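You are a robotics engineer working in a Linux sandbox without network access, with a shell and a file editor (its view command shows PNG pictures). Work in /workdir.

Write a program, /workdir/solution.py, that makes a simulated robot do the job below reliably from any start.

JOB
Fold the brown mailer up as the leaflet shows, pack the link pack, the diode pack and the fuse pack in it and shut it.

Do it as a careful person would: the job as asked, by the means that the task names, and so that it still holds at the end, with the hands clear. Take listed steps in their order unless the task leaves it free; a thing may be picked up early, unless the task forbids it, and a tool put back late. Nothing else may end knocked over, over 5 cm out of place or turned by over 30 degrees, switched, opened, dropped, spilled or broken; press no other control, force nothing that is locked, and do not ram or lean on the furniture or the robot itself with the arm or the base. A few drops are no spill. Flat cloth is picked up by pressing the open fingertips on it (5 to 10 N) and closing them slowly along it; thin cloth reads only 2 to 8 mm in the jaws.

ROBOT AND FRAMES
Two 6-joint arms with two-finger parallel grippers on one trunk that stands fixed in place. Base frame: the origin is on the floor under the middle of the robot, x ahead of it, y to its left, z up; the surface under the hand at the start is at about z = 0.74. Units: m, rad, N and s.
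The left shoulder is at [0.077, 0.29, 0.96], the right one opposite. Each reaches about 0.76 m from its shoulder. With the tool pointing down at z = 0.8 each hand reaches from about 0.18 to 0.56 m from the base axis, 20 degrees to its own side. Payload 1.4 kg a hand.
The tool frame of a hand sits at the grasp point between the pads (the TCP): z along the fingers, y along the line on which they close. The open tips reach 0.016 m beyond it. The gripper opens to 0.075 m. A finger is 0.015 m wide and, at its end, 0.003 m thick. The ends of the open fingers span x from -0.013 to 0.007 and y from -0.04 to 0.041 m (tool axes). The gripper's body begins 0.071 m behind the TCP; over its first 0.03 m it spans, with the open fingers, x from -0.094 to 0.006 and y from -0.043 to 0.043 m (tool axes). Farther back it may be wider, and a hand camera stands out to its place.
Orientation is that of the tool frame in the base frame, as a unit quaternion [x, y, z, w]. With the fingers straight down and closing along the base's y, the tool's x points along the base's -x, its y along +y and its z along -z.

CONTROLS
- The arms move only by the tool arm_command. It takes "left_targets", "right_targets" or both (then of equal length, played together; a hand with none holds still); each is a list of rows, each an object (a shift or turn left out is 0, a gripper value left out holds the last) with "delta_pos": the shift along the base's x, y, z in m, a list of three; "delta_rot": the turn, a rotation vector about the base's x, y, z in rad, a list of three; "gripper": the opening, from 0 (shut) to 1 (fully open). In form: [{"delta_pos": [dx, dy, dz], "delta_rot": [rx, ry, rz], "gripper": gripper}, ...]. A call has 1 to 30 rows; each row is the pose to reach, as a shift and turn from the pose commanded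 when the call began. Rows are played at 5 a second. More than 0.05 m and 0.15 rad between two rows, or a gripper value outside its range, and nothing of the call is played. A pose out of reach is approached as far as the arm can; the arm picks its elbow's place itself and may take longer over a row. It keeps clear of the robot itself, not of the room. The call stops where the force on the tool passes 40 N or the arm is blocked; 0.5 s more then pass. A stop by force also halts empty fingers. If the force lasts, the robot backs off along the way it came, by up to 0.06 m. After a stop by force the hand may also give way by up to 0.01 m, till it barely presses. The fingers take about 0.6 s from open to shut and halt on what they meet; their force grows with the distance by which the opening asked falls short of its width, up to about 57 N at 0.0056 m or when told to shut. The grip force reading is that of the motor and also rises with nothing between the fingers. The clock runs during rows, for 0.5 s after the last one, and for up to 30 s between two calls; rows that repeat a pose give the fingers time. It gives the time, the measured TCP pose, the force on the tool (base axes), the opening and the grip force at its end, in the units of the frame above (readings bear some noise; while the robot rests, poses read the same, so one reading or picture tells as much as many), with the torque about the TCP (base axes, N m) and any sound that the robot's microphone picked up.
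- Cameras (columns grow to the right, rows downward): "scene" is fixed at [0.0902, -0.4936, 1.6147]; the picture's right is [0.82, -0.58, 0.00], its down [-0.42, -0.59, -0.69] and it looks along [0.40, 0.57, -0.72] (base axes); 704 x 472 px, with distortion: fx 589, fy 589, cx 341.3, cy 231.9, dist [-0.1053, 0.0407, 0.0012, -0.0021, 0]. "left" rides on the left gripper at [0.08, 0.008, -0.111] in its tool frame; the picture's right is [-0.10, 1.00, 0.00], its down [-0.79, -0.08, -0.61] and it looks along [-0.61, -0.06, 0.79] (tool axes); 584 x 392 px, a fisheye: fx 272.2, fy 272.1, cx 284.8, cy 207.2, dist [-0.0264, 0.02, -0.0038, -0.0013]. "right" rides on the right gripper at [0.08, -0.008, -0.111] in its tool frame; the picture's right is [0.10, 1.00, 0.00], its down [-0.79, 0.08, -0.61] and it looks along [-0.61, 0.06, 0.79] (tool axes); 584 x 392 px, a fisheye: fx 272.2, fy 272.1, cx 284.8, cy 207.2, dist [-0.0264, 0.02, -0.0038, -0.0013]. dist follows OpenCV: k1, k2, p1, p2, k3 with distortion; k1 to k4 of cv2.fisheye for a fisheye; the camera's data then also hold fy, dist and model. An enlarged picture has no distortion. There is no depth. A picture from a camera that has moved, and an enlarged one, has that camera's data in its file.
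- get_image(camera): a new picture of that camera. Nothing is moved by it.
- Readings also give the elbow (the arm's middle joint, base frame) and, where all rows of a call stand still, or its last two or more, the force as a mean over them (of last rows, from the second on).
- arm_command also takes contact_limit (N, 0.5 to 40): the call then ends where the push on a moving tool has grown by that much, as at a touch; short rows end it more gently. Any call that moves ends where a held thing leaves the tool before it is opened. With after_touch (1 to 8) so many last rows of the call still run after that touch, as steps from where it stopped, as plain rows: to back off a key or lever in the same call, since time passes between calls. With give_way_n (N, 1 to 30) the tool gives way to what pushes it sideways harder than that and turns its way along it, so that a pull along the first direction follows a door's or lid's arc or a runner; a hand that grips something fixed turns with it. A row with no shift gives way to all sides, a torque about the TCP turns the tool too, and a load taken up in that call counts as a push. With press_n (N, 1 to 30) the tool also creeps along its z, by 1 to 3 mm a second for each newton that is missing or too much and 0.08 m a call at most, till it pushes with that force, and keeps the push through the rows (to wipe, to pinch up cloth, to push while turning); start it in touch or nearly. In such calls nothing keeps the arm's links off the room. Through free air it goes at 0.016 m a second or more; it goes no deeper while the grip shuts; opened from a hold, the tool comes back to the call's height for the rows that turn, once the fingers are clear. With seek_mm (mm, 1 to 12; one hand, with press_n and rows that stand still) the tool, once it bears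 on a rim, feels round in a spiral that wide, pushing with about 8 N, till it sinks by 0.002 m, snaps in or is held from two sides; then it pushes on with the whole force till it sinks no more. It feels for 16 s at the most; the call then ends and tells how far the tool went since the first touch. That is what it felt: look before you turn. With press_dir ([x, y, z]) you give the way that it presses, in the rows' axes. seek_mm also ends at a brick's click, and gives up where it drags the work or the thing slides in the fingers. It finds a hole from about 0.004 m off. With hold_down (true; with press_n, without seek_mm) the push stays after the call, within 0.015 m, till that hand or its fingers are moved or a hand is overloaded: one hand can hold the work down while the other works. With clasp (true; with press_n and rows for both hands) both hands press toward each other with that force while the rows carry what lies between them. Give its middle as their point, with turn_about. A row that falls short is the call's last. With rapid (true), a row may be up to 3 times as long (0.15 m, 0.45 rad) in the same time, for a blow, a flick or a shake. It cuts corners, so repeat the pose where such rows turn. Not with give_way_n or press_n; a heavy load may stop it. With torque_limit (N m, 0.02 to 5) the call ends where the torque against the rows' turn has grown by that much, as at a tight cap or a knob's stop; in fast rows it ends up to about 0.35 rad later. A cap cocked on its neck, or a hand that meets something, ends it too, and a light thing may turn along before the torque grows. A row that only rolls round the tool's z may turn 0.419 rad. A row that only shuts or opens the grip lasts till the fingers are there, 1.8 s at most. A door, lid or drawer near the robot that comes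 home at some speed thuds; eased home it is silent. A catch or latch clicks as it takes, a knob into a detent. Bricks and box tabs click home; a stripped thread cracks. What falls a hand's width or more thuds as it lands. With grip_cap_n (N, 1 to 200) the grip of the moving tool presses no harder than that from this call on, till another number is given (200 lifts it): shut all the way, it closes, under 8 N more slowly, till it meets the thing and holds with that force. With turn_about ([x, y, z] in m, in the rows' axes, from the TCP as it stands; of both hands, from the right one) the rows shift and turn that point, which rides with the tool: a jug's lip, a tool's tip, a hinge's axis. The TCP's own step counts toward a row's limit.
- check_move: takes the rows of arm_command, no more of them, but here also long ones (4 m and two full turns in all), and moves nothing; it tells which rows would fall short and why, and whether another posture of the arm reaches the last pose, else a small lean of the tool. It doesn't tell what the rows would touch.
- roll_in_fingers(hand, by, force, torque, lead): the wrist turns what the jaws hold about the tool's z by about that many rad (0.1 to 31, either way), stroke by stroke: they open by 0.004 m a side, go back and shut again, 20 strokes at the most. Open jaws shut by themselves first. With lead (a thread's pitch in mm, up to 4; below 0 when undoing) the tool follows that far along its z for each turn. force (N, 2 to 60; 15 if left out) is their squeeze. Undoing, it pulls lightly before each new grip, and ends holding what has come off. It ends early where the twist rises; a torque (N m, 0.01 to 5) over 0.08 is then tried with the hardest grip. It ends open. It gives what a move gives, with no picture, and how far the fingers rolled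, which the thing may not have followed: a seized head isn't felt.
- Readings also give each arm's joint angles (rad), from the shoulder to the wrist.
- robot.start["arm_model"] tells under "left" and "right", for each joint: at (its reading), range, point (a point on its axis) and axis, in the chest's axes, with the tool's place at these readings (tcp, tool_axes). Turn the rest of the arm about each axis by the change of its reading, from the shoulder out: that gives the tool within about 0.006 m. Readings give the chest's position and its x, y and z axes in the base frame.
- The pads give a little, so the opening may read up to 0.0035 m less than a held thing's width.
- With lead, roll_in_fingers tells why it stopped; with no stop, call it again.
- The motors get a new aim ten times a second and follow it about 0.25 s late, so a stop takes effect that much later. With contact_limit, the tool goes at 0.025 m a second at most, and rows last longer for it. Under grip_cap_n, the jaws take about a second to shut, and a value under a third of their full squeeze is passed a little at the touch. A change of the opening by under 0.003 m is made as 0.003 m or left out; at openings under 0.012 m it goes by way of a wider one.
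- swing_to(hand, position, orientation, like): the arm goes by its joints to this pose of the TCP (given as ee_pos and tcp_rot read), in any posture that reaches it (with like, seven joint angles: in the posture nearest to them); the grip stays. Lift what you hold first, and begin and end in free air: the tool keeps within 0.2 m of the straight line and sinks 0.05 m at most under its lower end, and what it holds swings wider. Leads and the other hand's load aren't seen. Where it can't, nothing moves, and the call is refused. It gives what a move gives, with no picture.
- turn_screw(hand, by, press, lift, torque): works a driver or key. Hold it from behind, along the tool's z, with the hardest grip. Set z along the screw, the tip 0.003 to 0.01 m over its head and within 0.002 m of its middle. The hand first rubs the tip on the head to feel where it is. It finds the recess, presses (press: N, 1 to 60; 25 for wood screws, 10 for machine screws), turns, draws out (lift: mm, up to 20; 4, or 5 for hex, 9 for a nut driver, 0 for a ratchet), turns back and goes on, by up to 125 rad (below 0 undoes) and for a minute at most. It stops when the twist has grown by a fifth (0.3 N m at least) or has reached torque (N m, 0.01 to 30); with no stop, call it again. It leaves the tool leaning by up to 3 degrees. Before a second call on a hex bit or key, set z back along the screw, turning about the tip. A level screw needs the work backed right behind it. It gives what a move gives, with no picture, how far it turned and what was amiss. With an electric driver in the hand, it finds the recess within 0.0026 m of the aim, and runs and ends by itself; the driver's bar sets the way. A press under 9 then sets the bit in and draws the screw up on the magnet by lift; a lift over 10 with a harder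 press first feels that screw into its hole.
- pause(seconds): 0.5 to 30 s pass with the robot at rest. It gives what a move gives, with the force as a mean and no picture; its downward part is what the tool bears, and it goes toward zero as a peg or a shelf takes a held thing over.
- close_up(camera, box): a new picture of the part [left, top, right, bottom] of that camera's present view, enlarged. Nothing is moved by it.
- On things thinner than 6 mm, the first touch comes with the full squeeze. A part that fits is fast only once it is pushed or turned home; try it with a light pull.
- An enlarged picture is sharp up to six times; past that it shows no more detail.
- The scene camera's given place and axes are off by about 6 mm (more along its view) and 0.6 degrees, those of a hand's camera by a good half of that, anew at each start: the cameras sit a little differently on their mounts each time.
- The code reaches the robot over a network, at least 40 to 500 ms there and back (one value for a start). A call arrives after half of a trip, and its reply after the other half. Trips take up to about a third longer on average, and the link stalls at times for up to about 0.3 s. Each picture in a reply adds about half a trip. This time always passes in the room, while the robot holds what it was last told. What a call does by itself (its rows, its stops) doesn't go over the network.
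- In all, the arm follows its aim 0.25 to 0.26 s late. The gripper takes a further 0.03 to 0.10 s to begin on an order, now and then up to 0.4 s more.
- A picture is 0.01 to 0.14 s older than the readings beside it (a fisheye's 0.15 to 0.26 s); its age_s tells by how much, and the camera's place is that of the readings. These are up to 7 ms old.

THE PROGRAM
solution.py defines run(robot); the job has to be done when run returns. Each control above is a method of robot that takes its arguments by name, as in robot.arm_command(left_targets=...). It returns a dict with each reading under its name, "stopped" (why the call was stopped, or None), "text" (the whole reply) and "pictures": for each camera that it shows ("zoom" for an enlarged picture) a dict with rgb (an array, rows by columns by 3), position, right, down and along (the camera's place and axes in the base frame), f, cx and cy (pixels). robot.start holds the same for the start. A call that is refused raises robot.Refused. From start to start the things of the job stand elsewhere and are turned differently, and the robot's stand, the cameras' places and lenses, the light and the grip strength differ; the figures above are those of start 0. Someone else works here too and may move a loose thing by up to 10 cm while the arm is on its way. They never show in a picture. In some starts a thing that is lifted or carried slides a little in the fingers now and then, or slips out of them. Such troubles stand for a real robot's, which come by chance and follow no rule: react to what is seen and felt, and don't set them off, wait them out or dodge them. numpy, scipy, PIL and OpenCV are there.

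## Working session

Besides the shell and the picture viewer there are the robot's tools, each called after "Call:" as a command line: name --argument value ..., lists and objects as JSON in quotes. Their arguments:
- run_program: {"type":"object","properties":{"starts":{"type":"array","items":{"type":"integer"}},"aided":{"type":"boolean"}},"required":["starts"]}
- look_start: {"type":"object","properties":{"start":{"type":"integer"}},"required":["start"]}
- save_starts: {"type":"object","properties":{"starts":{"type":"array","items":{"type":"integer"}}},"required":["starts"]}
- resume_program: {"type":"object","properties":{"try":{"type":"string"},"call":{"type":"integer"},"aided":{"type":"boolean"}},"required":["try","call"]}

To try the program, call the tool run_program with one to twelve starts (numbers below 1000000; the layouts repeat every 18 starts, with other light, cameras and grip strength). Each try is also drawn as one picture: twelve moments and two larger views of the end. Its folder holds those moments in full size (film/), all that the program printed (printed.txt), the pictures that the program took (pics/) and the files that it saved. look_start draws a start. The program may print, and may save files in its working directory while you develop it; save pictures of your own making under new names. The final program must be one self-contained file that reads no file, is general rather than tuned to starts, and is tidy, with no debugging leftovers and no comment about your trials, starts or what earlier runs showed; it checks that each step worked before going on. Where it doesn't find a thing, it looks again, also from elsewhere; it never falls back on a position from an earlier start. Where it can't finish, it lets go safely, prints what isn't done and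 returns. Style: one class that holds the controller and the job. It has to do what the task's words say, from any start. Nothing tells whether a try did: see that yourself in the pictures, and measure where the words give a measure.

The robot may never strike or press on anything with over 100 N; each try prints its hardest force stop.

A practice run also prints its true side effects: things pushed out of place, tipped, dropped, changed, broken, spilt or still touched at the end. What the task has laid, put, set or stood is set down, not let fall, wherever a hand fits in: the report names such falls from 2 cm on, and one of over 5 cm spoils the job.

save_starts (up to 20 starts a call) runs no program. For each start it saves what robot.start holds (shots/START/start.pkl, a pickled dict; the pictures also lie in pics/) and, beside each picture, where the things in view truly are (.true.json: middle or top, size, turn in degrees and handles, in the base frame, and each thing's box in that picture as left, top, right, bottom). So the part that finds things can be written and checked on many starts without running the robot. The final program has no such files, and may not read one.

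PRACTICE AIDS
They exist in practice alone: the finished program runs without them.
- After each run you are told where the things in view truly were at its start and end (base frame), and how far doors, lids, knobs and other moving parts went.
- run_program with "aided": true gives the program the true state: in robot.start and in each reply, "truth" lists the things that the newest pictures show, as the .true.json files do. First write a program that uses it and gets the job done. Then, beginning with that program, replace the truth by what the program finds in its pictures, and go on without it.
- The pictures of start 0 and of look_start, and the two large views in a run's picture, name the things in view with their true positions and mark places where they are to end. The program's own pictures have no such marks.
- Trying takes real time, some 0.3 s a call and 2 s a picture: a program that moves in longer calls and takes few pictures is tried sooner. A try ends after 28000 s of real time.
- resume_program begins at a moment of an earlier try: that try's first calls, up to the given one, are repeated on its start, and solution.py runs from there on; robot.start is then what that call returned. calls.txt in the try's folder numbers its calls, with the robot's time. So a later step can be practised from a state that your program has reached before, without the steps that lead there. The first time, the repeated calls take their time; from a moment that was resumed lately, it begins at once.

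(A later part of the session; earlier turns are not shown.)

```bash
cd /workdir; wc -l src/*.py; ls runs | tail -8; cat src/a_geometry.py src/b_vision.py
```

```text
  254 src/a_geometry.py
  368 src/b_vision.py
  126 src/c_poses.py
  169 src/d_control.py
   58 src/e_seeing.py
  169 src/f_packs.py
  400 src/g_fold.py
 1544 total
062_start3
062_start5
063_start3
064_start0
064_start10
064_start12
064_start3
064_start5
"""Folds the brown mailer, packs the link, diode and fuse packs in it and shuts it.

Lengths are in metres and angles in degrees, joint angles in radians. The mailer's frame lies on the table under the
middle of its floor, with x toward the lid and y to the left. Hand poses in it are written as for the left hand and
are mirrored for the right one, so y always points to the hand's own side.
"""
import re

import cv2
import numpy as np
from scipy.ndimage import map_coordinates
from scipy.spatial.transform import Rotation

DEG = np.pi / 180
X, Y, Z = np.eye(3)
TABLE = 0.74
LEFT, RIGHT = HANDS = ('left', 'right')
SIGN = {LEFT: 1, RIGHT: -1}
OTHER = {LEFT: RIGHT, RIGHT: LEFT}
MIRROR = np.diag([1., -1, 1, 1])
SHOULDER = {hand: np.array([.06, .3 * k, .96]) for hand, k in SIGN.items()}

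# The arms: joint ranges, servo stiffness, friction band, backlash and sag under load, from shoulder to wrist.
HOME = np.array([0, 0, np.pi / 2, np.pi / 2, np.pi / 2, 0])
LOWEST = np.array([-2.583, -1.5359, .0349, -1.5359, .0349, -2.0595])
HIGHEST = np.array([3.019, 2.0595, 3.0543, 1.5359, 3.1067, 2.0595])
SERVO = np.array([80., 80, 80, 10, 10, 10])
FRICTION = np.array([.006, .028, .015, .014, .015, .014])
BIAS = np.array([0, .004, .002, .001, 0, 0])
BACKLASH = np.array([.0033, .0012, 0, .002, .0014, .0008])
SAG = np.array([0, .0009, .001, .008, .005, 0])
DOWN = np.diag([-1., 1, -1])
TIP = np.array([.001, 0, .016])
JAWS = .075


def turn(axis, degrees):
    """Rotation matrix about a unit axis."""
    cross = np.array([[0, -axis[2], axis[1]], [axis[2], 0, -axis[0]], [-axis[1], axis[0], 0]])
    return np.eye(3) + np.sin(degrees * DEG) * cross + (1 - np.cos(degrees * DEG)) * cross @ cross


def from_vector(vector):
    return Rotation.from_rotvec(vector).as_matrix()


def to_vector(matrix):
    return Rotation.from_matrix(matrix).as_rotvec()


def unit(vectors):
    return vectors / (np.linalg.norm(vectors, axis=-1, keepdims=True) + 1e-12)


def pose(position, rotation=np.eye(3)):
    T = np.eye(4)
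    T[:3, :3], T[:3, 3] = rotation, position
    return T


def on_table(x, y, yaw):
    return pose([x, y, TABLE], turn(Z, yaw))


def place_of(T):
    """x, y and yaw of a frame that lies on the table."""
    return np.array([T[0, 3], T[1, 3], np.arctan2(T[1, 0], T[0, 0]) / DEG])


def invert(T):
    return pose(-T[:3, :3].T @ T[:3, 3], T[:3, :3].T)


def apply(T, points):
    return np.asarray(points, float) @ T[:3, :3].T + T[:3, 3]


def blend(A, B, share):
    rotation = from_vector(share * to_vector(B[:3, :3] @ A[:3, :3].T)) @ A[:3, :3]
    return pose(A[:3, 3] + share * (B[:3, 3] - A[:3, 3]), rotation)


def steps_between(A, B, step, angle):
    """How many steps of the given length and angle (rad) lead from A to B."""
    return max(np.linalg.norm(B[:3, 3] - A[:3, 3]) / step, np.linalg.norm(to_vector(B[:3, :3] @ A[:3, :3].T)) / angle)


def shifted(T, x=0., y=0., z=0.):
    return pose([x, y, z]) @ T


def backed(T, distance):
    return T @ pose([0, 0, -distance])


def sided(hand, T):
    return T if hand == LEFT else MIRROR @ T @ MIRROR


def forward(hand, joints):
    """Tool pose, points on the joints' axes and those axes, in the base frame."""
    k = SIGN[hand]
    points = np.array([[.06, 0, -.0409], [.08, 0, 0], [.08, 0, .264], [.325, 0, .324], [.3645, 0, .25],
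                       [.325, 0, .2146], [.281, 0, .0837]]) + SHOULDER[hand] * [0, 1, 1]
    axes = np.array([-k * Z, Y, Y, Y, k * X, k * Z])
    rotation = DOWN
    for i in range(6):
        R = turn(axes[i], (joints[i] - HOME[i]) / DEG)
        points[i + 1:] = (points[i + 1:] - points[i]) @ R.T + points[i]
        axes[i + 1:] = axes[i + 1:] @ R.T
        rotation = R @ rotation
    return pose(points[6], rotation), points[:6], axes


def inverse(hand, T):
    """Joint angles for a tool pose, and the margin to their limits (below zero: out of reach)."""
    k = SIGN[hand]
    wrist = apply(T, [-.044, 0, -.1663]) - SHOULDER[hand]
    azimuth = np.arctan2(wrist[1], wrist[0])
    R = turn(Z, -azimuth / DEG) @ T[:3, :3] @ DOWN
    pitch = np.arctan2(R[0, 2], R[2, 2])
    out, up = np.hypot(wrist[0], wrist[1]) + .074 * np.sin(pitch) - .02, wrist[2] + .074 * np.cos(pitch)
    upper, lower = .264, np.hypot(.245, .06)
    stretch = (out ** 2 + up ** 2 - upper ** 2 - lower ** 2) / (2 * upper * lower)
    bend = np.arccos(np.clip(stretch, -1, 1))
    shoulder = np.arctan2(out, up) - np.arctan2(lower * np.sin(bend), upper + lower * np.cos(bend))
    elbow = bend + np.arctan2(.06, .245)
    joints = np.array([-k * azimuth, shoulder, elbow, pitch - shoulder - elbow + np.pi,
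                       np.pi / 2 - k * np.arcsin(np.clip(R[1, 2], -1, 1)), k * np.arctan2(R[1, 0], R[1, 1])])
    return np.clip(joints, LOWEST, HIGHEST), min((joints - LOWEST).min(), (HIGHEST - joints).min(), 1 - stretch)


def nearest_joints(hand, T):
    """Joint angles for a tool pose; where the wrist is at a limit, the tool leans and the fingertips keep their place."""
    joints, margin = inverse(hand, T)
    for _ in range(5 if margin < .05 else 0):
        joints = np.clip(joints, LOWEST + .05, HIGHEST - .05)
        near, points, axes = forward(hand, joints)
        levers = np.cross(axes, apply(near, TIP) - points)[:3]
        joints[:3] += np.linalg.solve(levers @ levers.T + 1e-4 * np.eye(3), levers @ (T - near)[:3] @ np.r_[TIP, 1])
    return joints


def sag(T, points, axes):
    """How far the arm's own weight bends each joint."""
    masses = [(1.2, (points[1] + points[2]) / 2, 2), (1., (points[2] + points[3]) / 2, 3), (.4, points[3], 3),
              (.4, points[4], 4), (.35, points[5], 5), (.5, apply(T, [-.044, 0, -.09]), 6)]
    torque = np.zeros(6)
    for mass, centre, carriers in masses:
        torque[:carriers] -= 9.81 * mass * np.cross(axes, centre - points)[:carriers, 2]
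    return SAG * torque


def off_deck(T, gap):
    """A pose, moved ahead as far as it takes to keep the fingers' roots off the robot's deck."""
    roots = apply(T, [[x, side * (gap / 2 + .026), z] for x in (.007, -.094) for side in (1, -1) for z in (-.052, -.066)])
    return shifted(T, max(0, np.minimum(.1665 - roots[:, 0], .9 - roots[:, 2]).max()))


def finger_tip(side, gap):
    """The tip of one finger in the tool frame."""
    return TIP + side * gap / 2 * Y


def upright(point, yaw=0., lean_x=0., lean_y=0., at=TIP):
    """Tool pose with the tool point `at` on `point` and the fingers leaning toward x and y."""
    R = from_vector(np.array([lean_y, -lean_x, 0]) * DEG) @ turn(Z, yaw) @ DOWN
    return pose(point - R @ at, R)


def astride(point, lean_x, lean_y, at=TIP):
    """Like upright, with the jaws closing square to x."""
    R = turn(X, lean_y) @ turn(Y, -lean_x) @ DOWN
    return pose(point - R @ at, R)


def face_grip(frame, x, y, heading):
    """Tool pose that holds a panel by its faces, with the tips at x, y of the flat blank."""
    along = turn(Z, heading) @ X
    R = np.c_[np.cross(-Z, along), -Z, along]
    return frame @ pose([x, y, CARD / 2] - R @ TIP, R)


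def finger_points(gap, sides=(1, -1)):
    """Points on the fingers' faces in the tool frame."""
    z = np.linspace(.016, -.052, 35)
    levels = [-.052, -.035, -.01, .016]
    back, thick = np.interp(z, levels, [-.085, -.05, -.027, -.005]), np.interp(z, levels, [.026, .018, .007, .003])
    return np.vstack([np.c_[.007 + u * (back - .007), side * (gap / 2 + v * thick), z]
                      for side in sides for u in np.linspace(0, 1, 5) for v in (0, 1)])


def build_panels():
    """The blank's panels: parent, a point on the crease, the crease's direction and the outline."""
    def both(half):
        return half + [(x, -y) for x, y in half[::-1]]

    ear = [(59.5, 100), (119, 100), (117.5, 126), (103, 152.5), (64, 152.5), (59.5, 148)]
    wing = [(123, 92), (223, 92), (204, 147), (168, 147), (145, 131), (130, 115), (124, 100)]
    tuck = [(288.5, 67.5), (285.8, 77.5), (278.5, 84.8), (268.5, 87.5), (230.5, 87.5)]
    panels = {'floor': (None, (0, 0), Z, both([(56.5, 103), (-56.5, 103)])),
              'front': ('floor', (-56.5, 0), Y, both([(-56.5, 100), (-121.5, 100)])),
              'back': ('floor', (56.5, 0), -Y, both([(121.8, 100), (56.5, 100)])),
              'lid': ('back', (121.8, 0), -Y, both([(230.5, 92), (121.8, 92)])),
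              'tuck': ('lid', (230.5, 0), -Y, both(tuck))}
    for hand, k in SIGN.items():
        for name, parent, crease, outline in (
                ('front ear', 'front', 100, [(-x, y) for x, y in ear[::-1]]),
                ('back ear', 'back', 100, ear),
                ('outer', 'floor', 103.2, [(-57.5, 103.2), (57.5, 103.2), (57.5, 168.3), (-57.5, 168.3)]),
                ('top', f'{hand} outer', 168.3, [(-54, 168.3), (54, 168.3), (54, 175), (-54, 175)]),
                ('inner', f'{hand} top', 175, [(-54, 175), (54, 175), (51, 237.5), (-51, 237.5)]),
                ('wing', 'lid', 92, wing)):
            panels[f'{hand} {name}'] = (parent, (0, k * crease), k * X, [(x, k * y) for x, y in outline[::k]])
    return {name: (parent, np.r_[np.array(point) / 1000, CARD / 2], axis, np.array(outline) / 1000)
            for name, (parent, point, axis, outline) in panels.items()}


CARD = .003
PANELS = build_panels()
CREASES = list(PANELS)[1:]


def panel_frames(angles):
    """Where each panel is, in the mailer's frame, with its creases bent by these angles."""
    frames = {None: np.eye(4)}
    for name, (parent, point, axis, _) in PANELS.items():
        R = turn(axis, angles.get(name, 0))
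        frames[name] = frames[parent] @ pose(point - R @ point, R)
    return frames


def panel(name, **angles):
    """Frame of one panel of the left half; angles name its creases without the side."""
    def full(short):
        short = short.replace('_', ' ')
        return short if short in PANELS else f'left {short}'

    return panel_frames({full(crease): angle for crease, angle in angles.items()})[full(name)]


def within(outline, points):
    """Which points lie inside a convex, anticlockwise outline."""
    edges = np.roll(outline, -1, 0) - outline
    normals = np.c_[edges[:, 1], -edges[:, 0]]
    return (points[:, :2] @ normals.T <= (outline * normals).sum(1)).all(1)


def against(T, frame, name, gap=0., sides=(1, -1)):
    """Moves a tool pose along a panel's normal until the fingers just touch its outer face."""
    points = apply(invert(frame) @ T, finger_points(gap, sides))
    return pose(-frame[:3, 2] * points[within(PANELS[name][3], points), 2].max()) @ T


def read_camera(picture):
    """The camera's pose as the robot's readings give it."""
    axes = Rotation.from_matrix(np.c_[picture['right'], picture['down'], picture['along']])
    return pose(picture['position'], axes.as_matrix())


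def project(lens, camera, points):
    """Pixels of base-frame points in a fisheye camera."""
    local = apply(invert(camera), points)
    radius = np.linalg.norm(local[..., :2], axis=-1, keepdims=True) + 1e-12
    angle = np.arctan2(radius, local[..., 2:])
    bent = np.minimum(angle, 1.5)
    bent = angle * (1 + sum(k * bent ** (2 * i + 2) for i, k in enumerate(lens['dist'])))
    return local[..., :2] / radius * bent * [lens['f'], lens['fy']] + [lens['cx'], lens['cy']]


def sample(image, pixels, outside=0.):
    return map_coordinates(image, [pixels[..., 1], pixels[..., 0]], order=1, cval=outside)


def outline_points(outline, spacing=.005):
    """Points along an outline, clear of its corners, with the edge's direction at each."""
    points, directions = [], []
    for a, b in zip(outline, np.roll(outline, -1, 0)):
        length = np.linalg.norm(b - a)
        count = int((length - .006) / spacing)
        for along in .003 + (np.arange(count) + .5) / max(count, 1) * (length - .006):
            points.append([*(a + (b - a) * along / length), 0])
            directions.append([*((b - a) / length), 0])
    return np.array(points), np.array(directions)


def plain_edges(outline):
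    """Outline points of a panel without those at the thumb notch and the locking tabs."""
    points, directions = outline_points(outline)
    keep = np.ones(len(points), bool)
    for x, y, radius in ((.1215, 0, .014), (.0295, .2375, .011)):
        keep &= np.linalg.norm(np.abs(points[:, :2]) - [x, y], axis=1) > radius
    return points[keep], directions[keep]


EDGES = {name: plain_edges(outline) for name, (*_, outline) in PANELS.items()}


def first_hit(frames, eye, points):
    """Distance from the eye, toward each point, to the nearest panel."""
    rays, nearest = unit(points - eye), np.full(len(points), np.inf)
    for name, (*_, outline) in PANELS.items():
        start, along = apply(invert(frames[name]), eye), rays @ frames[name][:3, :3]
        depth = (CARD / 2 - start[2]) / (along[:, 2] + 1e-12)
        hit = (depth > 0) & within(outline, start + along * depth[:, None])
        nearest[hit] = np.minimum(nearest, depth)[hit]
    return nearest


def silhouette(frames, eye):
    """Points on the mailer's silhouette, the outward direction across the view and the panel of each."""
    points, across, owners = [], [], []
    for index, (name, (local, directions)) in enumerate(EDGES.items()):
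        F = frames[name]
        here = apply(F, local + CARD / 2 * Z)
        outward = unit(np.cross(directions @ F[:3, :3].T, here - eye))
        facing = (outward * (np.cross(directions, Z) @ F[:3, :3].T)).sum(1)
        keep, outward = np.abs(facing) > .12, outward * np.sign(facing)[:, None]
        points.append((here + np.outer(np.sign(outward @ F[:3, 2]), CARD / 2 * F[:3, 2]))[keep])
        across.append(outward[keep])
        owners.append(np.full(keep.sum(), index))
    points, across, owners = np.vstack(points), np.vstack(across), np.concatenate(owners)
    free = np.isinf(first_hit(frames, eye, np.vstack([points + d * across for d in (.002, .006)]))).reshape(2, -1)
    return points[free.all(0)], across[free.all(0)], owners[free.all(0)]


def find_edges(view, camera, points, across, reach):
    """Looks across each silhouette point for the step from brown to grey.

    Returns how many pixels out it lies, pixels per metre, whether it was found and whether it could be seen.
    """
    pixels = project(view['lens'], camera, points)
    stride = project(view['lens'], camera, points + .001 * across) - pixels
    offsets, rows = np.arange(-reach - 2, reach + 2.01, .5), np.arange(len(points))
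    line = pixels[:, None] + offsets[:, None] * unit(stride)[:, None]
    brown, hidden = sample(view['brown'], line), sample(view['foreign'], line, 1.) > 0
    before, last, first, after = brown[:, :-7], brown[:, 3:-4], brown[:, 4:-3], brown[:, 7:]
    steps = (last > 0) & (first <= 0) & (before - after > .17) & ~hidden[:, :-7] & ~hidden[:, 7:]
    out = offsets[3:-4] + .5 * last / np.maximum(last - first, 1e-6)
    best, middle = np.where(steps, np.abs(out), np.inf).argmin(1), len(offsets) // 2
    return (np.where(steps, out, reach)[rows, best], 1000 * np.linalg.norm(stride, axis=1), steps.any(1),
            ~hidden[:, middle - 6:middle + 7].any(1))


def carried_by(crease):
    """For each panel, whether bending this crease moves it."""
    def follows(name):
        return name is not None and (name == crease or follows(PANELS[name][0]))

    return np.array([follows(name) for name in PANELS])


CARRIED = {crease: carried_by(crease) for crease in CREASES}

# Layout of the vector that the picture fit estimates: the mailer's place, its creases, and for each arm the errors
# of its joint readings, of its camera's mount and of its stand.
PLACE, BENDS = slice(0, 3), slice(3, 3 + len(CREASES))
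ARM = {LEFT: slice(BENDS.stop, BENDS.stop + 18), RIGHT: slice(BENDS.stop + 18, BENDS.stop + 36)}
UNKNOWNS = BENDS.stop + 36
ARM_SPREAD = np.r_[.012, .012, .012, .04, .04, .04, [.004] * 3, [.005] * 3, .012, .004, .002, .006, .01, .001]


def stand_of(hand, errors):
    """How the whole arm sits off its nominal place."""
    R = from_vector(errors[15:])
    return pose(errors[12:15] + SHOULDER[hand] - R @ SHOULDER[hand], R)


def camera_of(view, state, play=0.):
    """The camera's true pose, with the joints' points and axes."""
    errors = state[ARM[view['hand']]]
    T, points, axes = forward(view['hand'], view['joints'] + errors[:6] + play)
    stand, mount = stand_of(view['hand'], errors), view['mount'] @ pose(errors[6:9], from_vector(errors[9:12]))
    return stand @ T @ mount, apply(stand, points), axes @ stand[:3, :3].T


def edge_terms(view, state, play, reach):
    """One picture's edge errors in pixels and their derivatives by the state and by the joints' play."""
    camera, joints, axes = camera_of(view, state, play)
    base = on_table(*state[PLACE])
    frames = {name: base @ F for name, F in panel_frames(dict(zip(CREASES, state[BENDS]))).items()}
    points, across, owners = silhouette(frames, camera[:3, 3])
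    out, scale, found, seen = find_edges(view, camera, points, across, reach)

    def swing(axis, point):
        return np.cross(points - point, across) @ axis

    slopes = np.zeros((len(points), UNKNOWNS))
    slopes[:, PLACE] = np.c_[across[:, :2], DEG * swing(Z, base[:3, 3])]
    for column, name in enumerate(CREASES, BENDS.start):
        F, (_, point, axis, _) = frames[name], PANELS[name]
        slopes[:, column] = DEG * swing(F[:3, :3] @ axis, apply(F, point)) * CARRIED[name][owners]
    by_joint = -np.array([swing(axis, point) for axis, point in zip(axes, joints)]).T
    slopes[:, ARM[view['hand']]] = np.c_[by_joint, -across @ camera[:3, :3], -swing(camera[:3, :3], camera[:3, 3]),
                                         -across, -swing(np.eye(3), SHOULDER[view['hand']])]
    return out, scale[:, None] * slopes, scale[:, None] * by_joint, found, seen, owners


REACHES = (40, 32, 24, 16, 10, 6, 4, 3, 3)


def fit(views, start, spread, reaches):
    """Fits the state to the pictures, with ever shorter edge searches; spread says how far off start may be.

    Returns the state, its uncertainty, and for each picture and panel how many edge points agree and are in sight.
    """
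    count = len(views)
    start, weight = np.r_[start, np.zeros(6 * count)], np.r_[spread, np.full(6 * count, .0015)] ** -2.
    state = start.copy()
    for reach in reaches:
        terms = [edge_terms(view, state, state[UNKNOWNS + 6 * i:][:6], reach) for i, view in enumerate(views)]
        errors, found = (np.concatenate([term[i] for term in terms]) for i in (0, 3))
        slopes = np.vstack([np.c_[term[1], np.kron(np.eye(count)[i], term[2])] for i, term in enumerate(terms)])
        step = np.zeros(len(state))
        for _ in range(4):
            trust = found / (1 + ((errors - slopes @ step) / (reach / 4)) ** 2) / max(1.5, reach / 2) ** 2
            normal = slopes.T @ (trust[:, None] * slopes) + np.diag(weight)
            step = np.linalg.solve(normal, slopes.T @ (trust * errors) - weight * (state - start))
        state += step
    agree = np.array([np.bincount(owners, hit & seen & (np.abs(out) < 2), len(PANELS))
                      for out, _, _, hit, seen, owners in terms])
    in_sight = np.array([np.bincount(owners, seen, len(PANELS)) for *_, seen, owners in terms])
    return state[:UNKNOWNS], np.sqrt(np.diag(np.linalg.inv(normal)))[:UNKNOWNS], agree, in_sight


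def refit(views, before, expected):
    """The state after a step that was to bend some creases to the expected angles, and the share of edges that agree.

    The fit starts from several outcomes of the step and, while the edges disagree, from ever more distant places.
    """
    spread = np.r_[.015, .015, 4, [8 if crease in ('back', 'lid') else 3 for crease in CREASES],
                   np.full(UNKNOWNS - BENDS.stop, 1e-5)]
    changed = [BENDS.start + CREASES.index(crease) for crease in expected]
    spread[changed], random, best = 10, np.random.default_rng(0), (-np.inf,)
    for attempt in range(60):
        start = (before if attempt < 4 or attempt % 2 else best[2]).copy()
        share = (1, .7, .35, 0)[attempt] if attempt < 4 else random.choice([1, 1, .5, 0], len(changed))
        start[changed] = before[changed] + share * (list(expected.values()) - before[changed])
        if attempt >= 4:
            start[PLACE] += random.normal(size=3) * [.001, .001, .2] * (attempt if attempt % 2 else 12)
            start[BENDS] += random.normal(size=len(CREASES)) * 1.5 * spread[BENDS] * (attempt % 4 == 0)
        state, _, agree, in_sight = fit(views, start, spread, REACHES)
        score = 1.3 * agree.sum() - in_sight.sum() - 6 * (attempt > 0)
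        best = max(best, (score, agree.sum() / max(in_sight.sum(), 60), state), key=lambda result: result[0])
        if best[1] > .9 and (attempt >= 3 or not expected):
            break
    return best[2], best[1]


CELL = .004
GRID = np.stack(np.meshgrid(np.arange(.05, .85, CELL), np.arange(-.55, .65, CELL), indexing='ij'), -1)
BLANK = [outline for *_, outline in PANELS.values()]


def rectangle(x0, x1, y0, y1):
    return np.array([[x0, y0], [x1, y0], [x1, y1], [x0, y1]])


def footprint(size, margin=0.):
    x, y = np.array(size[:2]) / 2 + margin
    return rectangle(-x, x, -y, y)


def placed(outlines, x, y, yaw):
    return [outline @ turn(Z, yaw)[:2, :2].T + [x, y] for outline in outlines]


def drawn(outlines, grid=GRID):
    """The cells of a grid that convex outlines cover."""
    image = np.zeros(grid.shape[:2], np.uint8)
    for outline in outlines:
        cells = (outline - grid[0, 0]) / (grid[1, 1] - grid[0, 0])
        cv2.fillConvexPoly(image, np.round(cells[:, ::-1] * 16).astype(np.int32), 1, shift=4)
    return image.astype(np.float32)


def square_grid(half, cell):
    steps = np.arange(-round(half / cell), round(half / cell) + 1) * cell
    return np.stack(np.meshgrid(steps, steps, indexing='ij'), -1)


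def stamp(outlines, cell=CELL):
    return drawn(outlines, square_grid(np.abs(np.vstack(outlines)).max() + cell, cell))


def grown(mask, distance, cell=CELL):
    size = 2 * round(distance / cell) + 1
    return cv2.dilate(mask.astype(np.float32), cv2.getStructuringElement(cv2.MORPH_ELLIPSE, (size, size)))


def covered(image, shape):
    """For each cell, the sum of the image under a shape laid there."""
    return cv2.filter2D(image.astype(np.float32), -1, shape, borderType=cv2.BORDER_CONSTANT)


def peak(image):
    return np.unravel_index(image.argmax(), image.shape)


def on_grid(image, points):
    """The values of an image over the table at these points."""
    cells = (np.asarray(points)[..., :2] - GRID[0, 0]) / CELL
    return map_coordinates(image, [cells[..., 0], cells[..., 1]], order=0, mode='nearest')


def from_above(view, state, image, grid=GRID, height=0., outside=0.):
    """A picture's values on a level grid over the table."""
    points = np.dstack([grid, np.full(grid.shape[:2], TABLE + height)])
    return sample(image, project(view['lens'], camera_of(view, state)[0], points), outside)


def find_blank(views, state):
    """Rough place of the flat blank: where its outline covers most brown and least else."""
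    votes = sum(from_above(view, state, (1 - view['hidden']) * np.sign(view['brown']))
                for view in views)
    scores = {yaw: covered(votes, stamp(placed(BLANK, 0, 0, yaw))) for yaw in range(-180, 180, 4)}
    yaw = max(scores, key=lambda yaw: scores[yaw].max())
    return (*GRID[peak(scores[yaw])], yaw)


def shadow(eye, pack, height=0.):
    """The outline that a pack covers, seen from the eye, on a level plane."""
    *place, size = pack
    outline, above = placed([footprint(size)], *place)[0], eye[2] - TABLE
    faces = [eye[:2] + (outline - eye[:2]) * (above - height) / (above - z) for z in (0, size[2])]
    return cv2.convexHull(np.vstack(faces).astype(np.float32))[:, 0]


def find_obstacles(views, state, packs):
    """The cells, the blank and the packs aside, whose colour is not that of the table round the blank."""
    blank = grown(drawn(placed(BLANK, *state[PLACE])), .012)
    around, tints, behind = grown(blank, .04) > blank, [], []
    for view in views:
        behind.append(grown(drawn([shadow(camera_of(view, state)[0][:3, 3], pack) for pack in packs]), .008) > 0)
        unseen = behind[-1] | (from_above(view, state, view['hidden'], outside=1.) > 0)
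        tint = np.ma.array([from_above(view, state, channel) for channel in view['tint']], mask=[unseen] * 2)
        tints.append(tint - np.ma.median(tint[:, around], 1)[:, None, None])
    warm, green = np.ma.median(np.ma.array(tints), 0)
    unlike = np.ma.hypot(warm, 1.5 * green).filled(~np.any(behind, 0))
    return (cv2.medianBlur(unlike.astype(np.float32), 3) > .065) & (blank == 0)


# Each pack's size, and two lines that bound its tint (red over blue, green over both, one).
PACKS = {'link pack': ((.085, .040, .017), [(0, -1, -.09), (-.3, 0, .11)]),
         'diode pack': ((.085, .045, .017), [(0, 1, -.1), (-.3, 0, .1)]),
         'fuse pack': ((.082, .032, .017), [(.17, -1, -.085), (.3, 0, -.11)])}


def pack_colour(view, name):
    """How surely each pixel has a pack's colour."""
    margins = [warm * view['tint'][0] + green * view['tint'][1] + one for warm, green, one in PACKS[name][1]]
    return np.clip(.5 + np.minimum(*margins) / .04, 0, 1)


def pack_image(view, state, name, grid, height):
    """On a fine grid: 1 on a pack's colour and on its bright label, 0 elsewhere, a half where the view is hidden."""
    colour, light, hidden = (from_above(view, state, image, grid, height, outside) for image, outside in
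                             ((pack_colour(view, name), 0), (view['light'], 0), (view['hidden'], 1)))
    cell = grid[1, 0, 0] - grid[0, 0, 0]
    label = (light > 1.25 * np.median(light[hidden < 1] if hidden.min() < 1 else 0)) * grown(colour, .015, cell)
    filled = cv2.morphologyEx(np.maximum(colour, label).astype(np.float32), cv2.MORPH_CLOSE, np.ones((5, 5)))
    return np.maximum(filled, .5 * hidden)


def ringed(shape, cell):
    """A shape's mean less that of a band round it, as a filter."""
    shape = np.pad(shape, round(.012 / cell))
    band = grown(shape, .012, cell) - grown(shape, .004, cell)
    return shape / shape.sum() - band / band.sum()


def match_pack(views, state, name, near, size):
    """Score, x, y and yaw of the best match of a pack's silhouette about a point."""
    cell, best = .0015, (-np.inf,)
    grid = square_grid(.09, cell) + near
    seen = [(pack_image(view, state, name, grid, size[2] / 2), camera_of(view, state)[0][:3, 3]) for view in views]
    within_reach = np.linalg.norm(grid - near, axis=2) < .03
    for yaw in range(-90, 90, 3):
        score = sum(covered(image, ringed(stamp([shadow(eye, (*near, yaw, size), size[2] / 2) - near], cell), cell))
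                    for image, eye in seen) / len(seen)
        best = max(best, (score[within_reach].max(), *grid[peak(score * within_reach)], yaw))
    return best


def find_pack(views, state, name, allowed=1):
    """x, y, yaw and size, as it lies, of a pack on the allowed cells; None if the pictures don't show it."""
    size, weights, colours = PACKS[name][0], [], []
    for view in views:
        ray = camera_of(view, state)[0][:3, 3] - np.dstack([GRID, np.full(GRID.shape[:2], TABLE)])
        nearness = (unit(ray)[..., 2] > .3) * unit(ray)[..., 2] / (ray ** 2).sum(2)
        weights.append(nearness * cv2.blur(from_above(view, state, 1 - view['hidden']), (21, 21)) ** 4)
        colours.append(from_above(view, state, pack_colour(view, name), height=size[2] / 2))
    weights = np.array(weights)
    votes = (weights * colours).sum(0) / (weights.sum(0) + 1)
    scores = allowed * np.max([covered(votes, ringed(stamp(placed([footprint(size)], 0, 0, yaw)), CELL))
                               for yaw in range(0, 180, 15)], 0)
    matches = []
    for _ in range(3):
        cell = peak(scores)
        nearest = [views[i] for i in np.argsort(-weights[:, cell[0], cell[1]])[:3]
                   if weights[i][cell] >= .4 * weights[:, cell[0], cell[1]].max()]
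        matches.append((*match_pack(nearest, state, name, GRID[cell], size), size))
        scores = scores * (np.linalg.norm(GRID - GRID[cell], axis=2) > .06)
    score, *found = max(matches)
    return found if score > .5 else None


def prepare(picture):
    """Each pixel's tint against the grey table, whether it is brown (above zero) and whether a black gripper hides it."""
    colours = cv2.GaussianBlur(picture['rgb'].astype(np.float32), (0, 0), .7)
    red, green, blue = np.log(colours + 8).transpose(2, 0, 1)
    light, tint = colours.mean(2), np.array([red - blue, green - (red + blue) / 2])
    dark = light < .42 * np.percentile(light, 75)
    tint -= np.median(tint[:, ~dark & (tint[0] <= np.median(tint[0, ~dark]))], 1)[:, None, None]
    black = (light < .27 * np.percentile(light, 75)) & (cv2.blur(tint[0], (3, 3)) < .3) & (np.abs(tint[1]) < .15)
    black = cv2.morphologyEx(black.astype(np.uint8), cv2.MORPH_OPEN, np.ones((4, 4)))
    orange = (cv2.blur(tint[0], (3, 3)) > .85).astype(np.uint8)
    hidden, foreign = (cv2.dilate(mask, np.ones((7, 7))).astype(np.float32) for mask in (black, black | orange))
    return dict(light=light, tint=tint, brown=tint[0] - .17, hidden=hidden, foreign=foreign,
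                lens={key: picture[key] for key in ('f', 'fy', 'cx', 'cy', 'dist')})
```

```bash
cd /workdir; cat src/c_poses.py src/d_control.py
```

```text
# Fingertip place, yaw and leans of the hands for the first pictures, about the work site.
SURVEY = [(-.085, .16, .16, 5, 30, -5), (-.005, .175, .09, 60, 40, 10), (.035, .175, .07, 90, -15, 10),
          (-.035, .075, .1, 20, -25, -30), (.045, .165, .09, -100, -10, -40), (.035, .135, .08, -100, 35, -25),
          (-.045, .15, .13, -20, 15, -10)]
REST = upright([-.05, .21, .14], -20, 25, -10)
SEARCH = [upright([-.035, .03, .13], -80, 3, -10), upright([.03, .24, .13], 10, 10, 0), upright([.13, .22, .13], 0, 30, 0),
          upright([-.08, .2, .13], -30, -15, -10)]
SLACK = np.zeros(6)

# Where the fingers come down to the table: at the side flaps' ends, and to fork up the right wing.
FLAP_ROOM = rectangle(-.04, .04, -.268, .268)
FORK_ROOM = rectangle(.14, .26, -.245, 0)
ELBOW_ROOM = rectangle(-.08, .16, 0, .37)
TRAY_X = .39
SLOTS = {'link pack': -.051, 'diode pack': .001, 'fuse pack': .054}


def creeping(T):
    """The last few millimetres down to a pose, in rows short enough for a gentle touch."""
    return [shifted(T, z=z) for z in (.012, .007, .003, 0)]


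def front_push(angle, first_lean=20.):
    """Key that pushes the front wall, which stands at this angle: first by its edge, then on its face."""
    F, lean = panel('front', front=angle), np.interp(angle, [17, 50, 65, 110], [first_lean, 20, 20, 0])
    gap = np.interp(angle, [17, 45], [JAWS, .045])
    at, bite = finger_tip(-1, gap), np.interp(angle, [17, 30], [.012, .016])
    if angle < 90 - lean:
        T = backed(upright(apply(F, [-.1215, .062, 0]), -90, lean, -32, at), -bite)
    else:
        T = upright(apply(F, [-.1065, .055, 0]), -90, lean, -32, at)
    return T, gap, F[:3, 2] * (1.4 + .021 * angle) + X * np.interp(angle, [45, 60], [3.5 - .1 * lean, 0])


def front_grip(tilt=0.):
    """Grip on the upright front wall, lifted so that the blank slopes by this angle."""
    return pose([-.0565, 0, .345 * np.sin(tilt * DEG)], turn(Y, .7 * tilt)) @ upright([0, .06, .046], -90, 0, -30)


def wing_grip(back, wing, x, y, heading):
    return face_grip(panel('wing', back=back, wing=wing), x, y, -heading)


def wing_fork():
    """The open fingers round the edge of a wing that the lifted blank holds off the table."""
    T = face_grip(panel('wing', back=8, lid=-13, wing=32), .178, .112, -80)
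    x, y, _ = apply(T, TIP)
    return shifted(T, .176 - x, .114 - y, .006 - apply(T, finger_points(.06))[:, 2].min())


def back_ear_push(angle):
    """Pose that touches the back ear at this angle, and the ear's axes."""
    F = panel('back ear', back=87, back_ear=angle)
    turned = (np.interp(angle, [0, 45, 100, 140], values)
              for values in ((20, 32, 42, 45), (2, 21, 32, 39), (-43, -42, -40, -38)))
    return against(upright(apply(F, [.0705, .138, 0]), *turned), F, 'left back ear'), F[:3, :3]


def front_ear_grip(angle, effort=1.):
    F = panel('front ear', front=86, front_ear=angle)
    return face_grip(F, -.096, .131, 14), 0, effort * F[:3, 2] * (.4 + .007 * angle)


def side_flap(outer, heading):
    """Frame of the inner wall, for the outer wall's angle and the inner wall's own heading; x and lean of the hand."""
    F = panel('inner', outer=outer, top=.2 * (heading - outer - 20), inner=.8 * (heading - outer) + 4)
    return F, np.interp(heading, [30, 150], [.004, .021]), np.interp(heading, [30, 80, 180], [12, 30, 44])


def flap_edge_push(outer, heading, lean_in, depth):
    F, x, lean = side_flap(outer, heading)
    return astride(apply(F, [x, .2375, 0]), lean, -lean_in, [-.004, -.003 - .154 * depth, .016 - depth])


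def flap_face_push(outer, heading, out, lean_in, gap, force):
    F, x, lean = side_flap(outer, heading)
    T = astride(apply(F, [x, .175 + out, 0]), lean, -lean_in, finger_tip(-1, gap))
    return against(T, F, 'left inner', gap, (-1,)), gap, force * F[:3, 2] - .5 * Y


def flap_pinch(heading, out, lean_in):
    """Key with one finger on the upright outer wall and the other on the inner wall, which it rolls in."""
    top = np.interp(heading, [180, 232, 255, 270], [12, 14, 44, 60])
    F = panel('inner', outer=90, top=top, inner=heading - 90 - top)
    point = apply(F, [.021, .175 + out, 0])
    gap = (.1047 - point[1]) / np.cos(lean_in * DEG)
    force = F[:3, 2] * np.clip((heading - 110) / 40, 0, 2.5) - 3.5 * min(1, (heading - 170) / 50) * Y
    return astride(point, 44, -lean_in, finger_tip(-1, gap)), gap, force


def palm_press(height, gap, force):
    """Key astride the side wall, whose top the gripper's body presses down."""
    T = astride([.021, .1, height], 44, 0)
    return T, gap, np.r_[-force * Z, np.cross(T[:3, :3] @ [.005, 0, -.087], -force * Z)]


def tuck_push(angle):
    F = panel('tuck', back=88, tuck=angle)
    turned = (np.interp(angle, [0, 45, 90, 130], values)
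              for values in ((60, 50, 40, 30), (-8, 5, 20, 32), (-52, -45, -35, -28)))
    return against(upright(apply(F, [.2745, .035, 0]), *turned), F, 'tuck'), F[:3, :3]


def wing_push(angle, lid_give):
    give, *turned = (np.interp(angle, [0, 45, 90, 125, 160], values) for values in
                     ((0, 1, .7, 0, 0), (70, 45, 40, 35, 32), (-7, 10, 22, 40, 54), (-38, -48, -50, -48, -46)))
    F = panel('wing', back=88, lid=lid_give * give, wing=angle)
    return against(upright(apply(F, [.174, .136, 0]), *turned), F, 'left wing'), F[:3, :3]


def tuck_pinch(lid, tuck, out, lean_x, lean_in, force, gap=None):
    """Key with the front fingertip on the tuck flap and, unless the gap is given, the back one on the lid."""
    point, F = apply(panel('tuck', back=88, lid=lid, tuck=tuck), [.2305 + out, .02, 0]), panel('lid', back=88, lid=lid)
    closing = upright(point, -90, lean_x, -lean_in)[:3, 1]
    side = np.sign(closing[0])
    gap = gap or np.clip((F[:3, 3] - point) @ F[:3, 2] / (side * closing @ F[:3, 2]), .014, JAWS)
    return upright(point, -90, lean_x, -lean_in, finger_tip(-side, gap)), gap, -force * Z


def lid_press(lid, lean_x, force, back, gap):
    """Key with the back fingertip on the lid, this far behind its front edge."""
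    point = apply(panel('lid', back=88, lid=lid), [.2305 - back, .02, 0])
    side = np.sign(upright(point, -90, lean_x, -18)[0, 1])
    return upright(point, -90, lean_x, -18, finger_tip(side, gap + CARD)), gap, -force * Z


class Job:
    """The controller of both arms and the job's steps. A step that fails raises RuntimeError."""

    def __init__(self, robot):
        self.robot, self.reading = robot, robot.start
        self.state = np.zeros(UNKNOWNS)
        self.frame = self.site = on_table(.375, .045, 0)
        self.packs, self.obstacles, self.walls = {}, None, None
        self.holder, self.hold, self.hold_push, self.hold_lead = None, None, None, 0.
        self.mount = {hand: invert(self.read_pose(hand)) @ read_camera(robot.start['pictures'][hand]) for hand in HANDS}
        self.carrying = False
        self.heading = {hand: np.zeros(6) for hand in HANDS}
        self.forget_aims()

    # ------------------------------------------------------------------ controller

    def forget_aims(self):
        """Takes the arms to be aimed at where they are, as after a stop."""
        self.command = {hand: self.read_pose(hand) for hand in HANDS}
        self.servo_aim = {hand: self.read_joints(hand) for hand in HANDS}
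        self.aim = {hand: self.true_joints(hand) for hand in HANDS}
        self.wrench = {hand: np.zeros(6) for hand in HANDS}

    def read_pose(self, hand):
        return pose(self.reading[f'{hand}_ee_pos'], Rotation.from_quat(self.reading[f'{hand}_tcp_rot']).as_matrix())

    def read_joints(self, hand):
        return np.delete(self.reading[f'{hand}_joint angles'], 2)

    def gap(self, hand):
        return self.reading[f'{hand}_grip_width']

    def offsets(self, hand):
        return self.state[ARM[hand]][:6]

    def true_joints(self, hand, joints=None):
        """The joint readings, corrected for their offsets, sag and backlash."""
        joints = self.read_joints(hand) if joints is None else joints
        slack = BACKLASH * np.tanh((self.servo_aim[hand] - joints) / .004)
        return joints + self.offsets(hand) + sag(*forward(hand, joints)) - slack

    def for_arm(self, hand, T):
        """A base-frame pose as this arm, which stands a little off, has to be told it."""
        return invert(stand_of(hand, self.state[ARM[hand]])) @ T

    def local(self, hand, joints):
        """The tool pose at these joint angles, in the present frame as that hand sees it."""
        return sided(hand, invert(self.for_arm(hand, self.frame)) @ forward(hand, joints)[0])

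    def aimed(self, hand):
        return self.local(hand, self.aim[hand])

    def here(self, hand):
        return self.local(hand, self.true_joints(hand))

    def tip(self, hand, at=TIP):
        return apply(self.here(hand), at)

    def own_axes(self, hand):
        """Turns a vector from the hand's view of the present frame into the base frame."""
        return self.frame[:3, :3] * [1, SIGN[hand], 1]

    def needed_force(self, hand):
        """The push that would bring the fingertips to where they are aimed."""
        T, points, axes = forward(hand, self.aim[hand])
        levers = np.cross(axes, apply(T, TIP) - points) @ self.own_axes(hand)
        lag = apply(self.aimed(hand), TIP) - self.tip(hand)
        return self.wrench[hand][:3] @ self.own_axes(hand) + np.linalg.solve(levers.T @ (levers / SERVO[:, None]), lag)

    def servo_pose(self, hand, joints, wrench):
        """The pose to command so that the soft arm comes to these joint angles while it pushes with this wrench."""
        T, points, axes = forward(hand, joints)
        self.heading[hand] = np.clip(self.heading[hand] + (joints - self.aim[hand]) / .002, -1, 1)
        torque = np.cross(axes, apply(T, TIP) - points) @ wrench[:3] + axes @ wrench[3:]
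        lead = (FRICTION + BACKLASH) * self.heading[hand] - BIAS + torque / SERVO - sag(T, points, axes)
        self.aim[hand], self.wrench[hand] = joints, wrench
        self.servo_aim[hand] = np.clip(joints - self.offsets(hand) + lead, LOWEST + .01, HIGHEST - .01)
        return forward(hand, self.servo_aim[hand])[0]

    def waypoint(self, hand, key):
        """Base-frame pose, joint angles, jaw opening and wrench of a key; see move."""
        T, gap, push = (*key, None, None)[:3] if isinstance(key, tuple) else (key, None, None)
        wanted = self.for_arm(hand, self.frame @ sided(hand, T))
        joints = nearest_joints(hand, wanted)
        T = forward(hand, joints)[0]
        if steps_between(T, wanted, .006, .25) > 1:
            raise RuntimeError(f'the {hand} hand cannot reach that far')
        if push is None:
            return T, joints, gap, None
        force, torque = np.r_[push, 0, 0, 0][:6].reshape(2, 3) @ self.own_axes(hand).T
        return T, joints, gap, np.r_[force, SIGN[hand] * torque]

    def move(self, keys, step=.012, angle=.08, hold=0, by_joints=False, **options):
        """Moves each hand in `keys` through its list of keys; both lists are played together.

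        A key is a pose, or a tuple of pose, jaw opening and push (a force at the tips, perhaps with a torque); what
        is left out stays as it was. step and angle (rad) bound each row, and hold repeats the last row.
        """
        paths = {hand: [self.waypoint(hand, key) for key in (path if isinstance(path, list) else [path])]
                 for hand, path in keys.items()}
        rows, stations = [], list(zip(*paths.values()))
        for index, goals in enumerate(stations, 1):
            legs, count = {}, 1
            for hand, (T, joints, gap, wrench) in zip(paths, goals):
                here, before = forward(hand, self.aim[hand])[0], self.wrench[hand]
                change = np.zeros(6) if wrench is None else wrench - before
                count = max(count, steps_between(here, T, step, angle), np.linalg.norm(change[:3]) / 4)
                legs[hand] = (here @ pose(TIP), T @ pose(TIP), self.aim[hand], joints, before, change, gap)
            shares = np.linspace(0, 1, int(np.ceil(count - 1e-6)) + 1)[1:]
            if index == len(stations) and step >= .02:
                shares = np.r_[shares[:-1], 1 - .25 * shares[0], 1]
            for share in shares:
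                rows.append({})
                for hand, (A, B, first, last, before, change, gap) in legs.items():
                    joints, margin = inverse(hand, blend(A, B, share) @ pose(-TIP))
                    if by_joints or margin < .05:
                        joints = first + share * (last - first)
                    T = self.servo_pose(hand, joints, before + share * change)
                    rows[-1][hand] = (off_deck(T, max(gap or 0, self.gap(hand))), gap)
        self.play(rows + rows[-1:] * hold, options)

    def reachable(self, hand, T):
        """Whether a base-frame pose is in easy reach, with the wrist clear of walls, cards and the robot's deck."""
        joints, margin = inverse(hand, self.for_arm(hand, T))
        body = np.vstack([apply(T, [[.09, 0, -.12], [-.06, 0, -.08]]), forward(hand, joints)[1][3:]])
        return (margin > .05 and joints[2] < 2.7 and not on_grid(self.walls, body).any()
                and (np.maximum(body[:, 0] - .2, body[:, 2] - .905) > 0).all())

    def travel(self, keys, **options):
        """A quick move through free air."""
        self.move(keys, step=.04, angle=.13, by_joints=True, **options)

    def play(self, rows, options):
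        """Sends rows of commanded poses and jaw openings, in as many calls as they need."""
        interruptions = 0
        while rows:
            last, sent, done = dict(self.command), [], 0
            while done < len(rows) and len(sent) < 30:
                size = max(steps_between(last[hand], T, .049, .149) for hand, (T, _) in rows[done].items())
                share = 1 / max(1, np.ceil(size))
                last.update({hand: blend(last[hand], T, share) for hand, (T, _) in rows[done].items()})
                sent.append((done, {hand: self.row(hand, last[hand], gap) for hand, (_, gap) in rows[done].items()}))
                done += int(share == 1)
            targets = {f'{hand}_targets': [row[hand] for _, row in sent] for hand in rows[0]}
            self.reading = self.robot.arm_command(**targets, **options)
            stop = self.reading['stopped'] or next((key for key in self.reading if 'out of reach' in key), None)
            if not stop:
                self.command, rows = last, rows[done:]
                continue
            interruptions += 1
            if 'left the tool' not in stop or self.carrying or interruptions > 4:
                self.forget_aims()
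                raise RuntimeError(stop)
            # Card that slides off a fingertip ends the call and slackens both arms: take up the aims again.
            self.command = {hand: self.read_pose(hand) for hand in HANDS}
            for hand in set(HANDS) - set(rows[0]):
                self.play([{hand: (last[hand], None)}], {})
            row = re.search(r'row (\d+)', stop)
            rows = rows[sent[min(int(row[1]), len(sent)) - 1 if row else -1][0]:]

    def row(self, hand, T, gap):
        start = self.command[hand]
        row = dict(delta_pos=(T[:3, 3] - start[:3, 3]).tolist(),
                   delta_rot=to_vector(T[:3, :3] @ start[:3, :3].T).tolist())
        return row if gap is None else dict(row, gripper=min(1., float(gap) / JAWS))

    def wait(self, seconds):
        self.reading = self.robot.pause(seconds=seconds)
```

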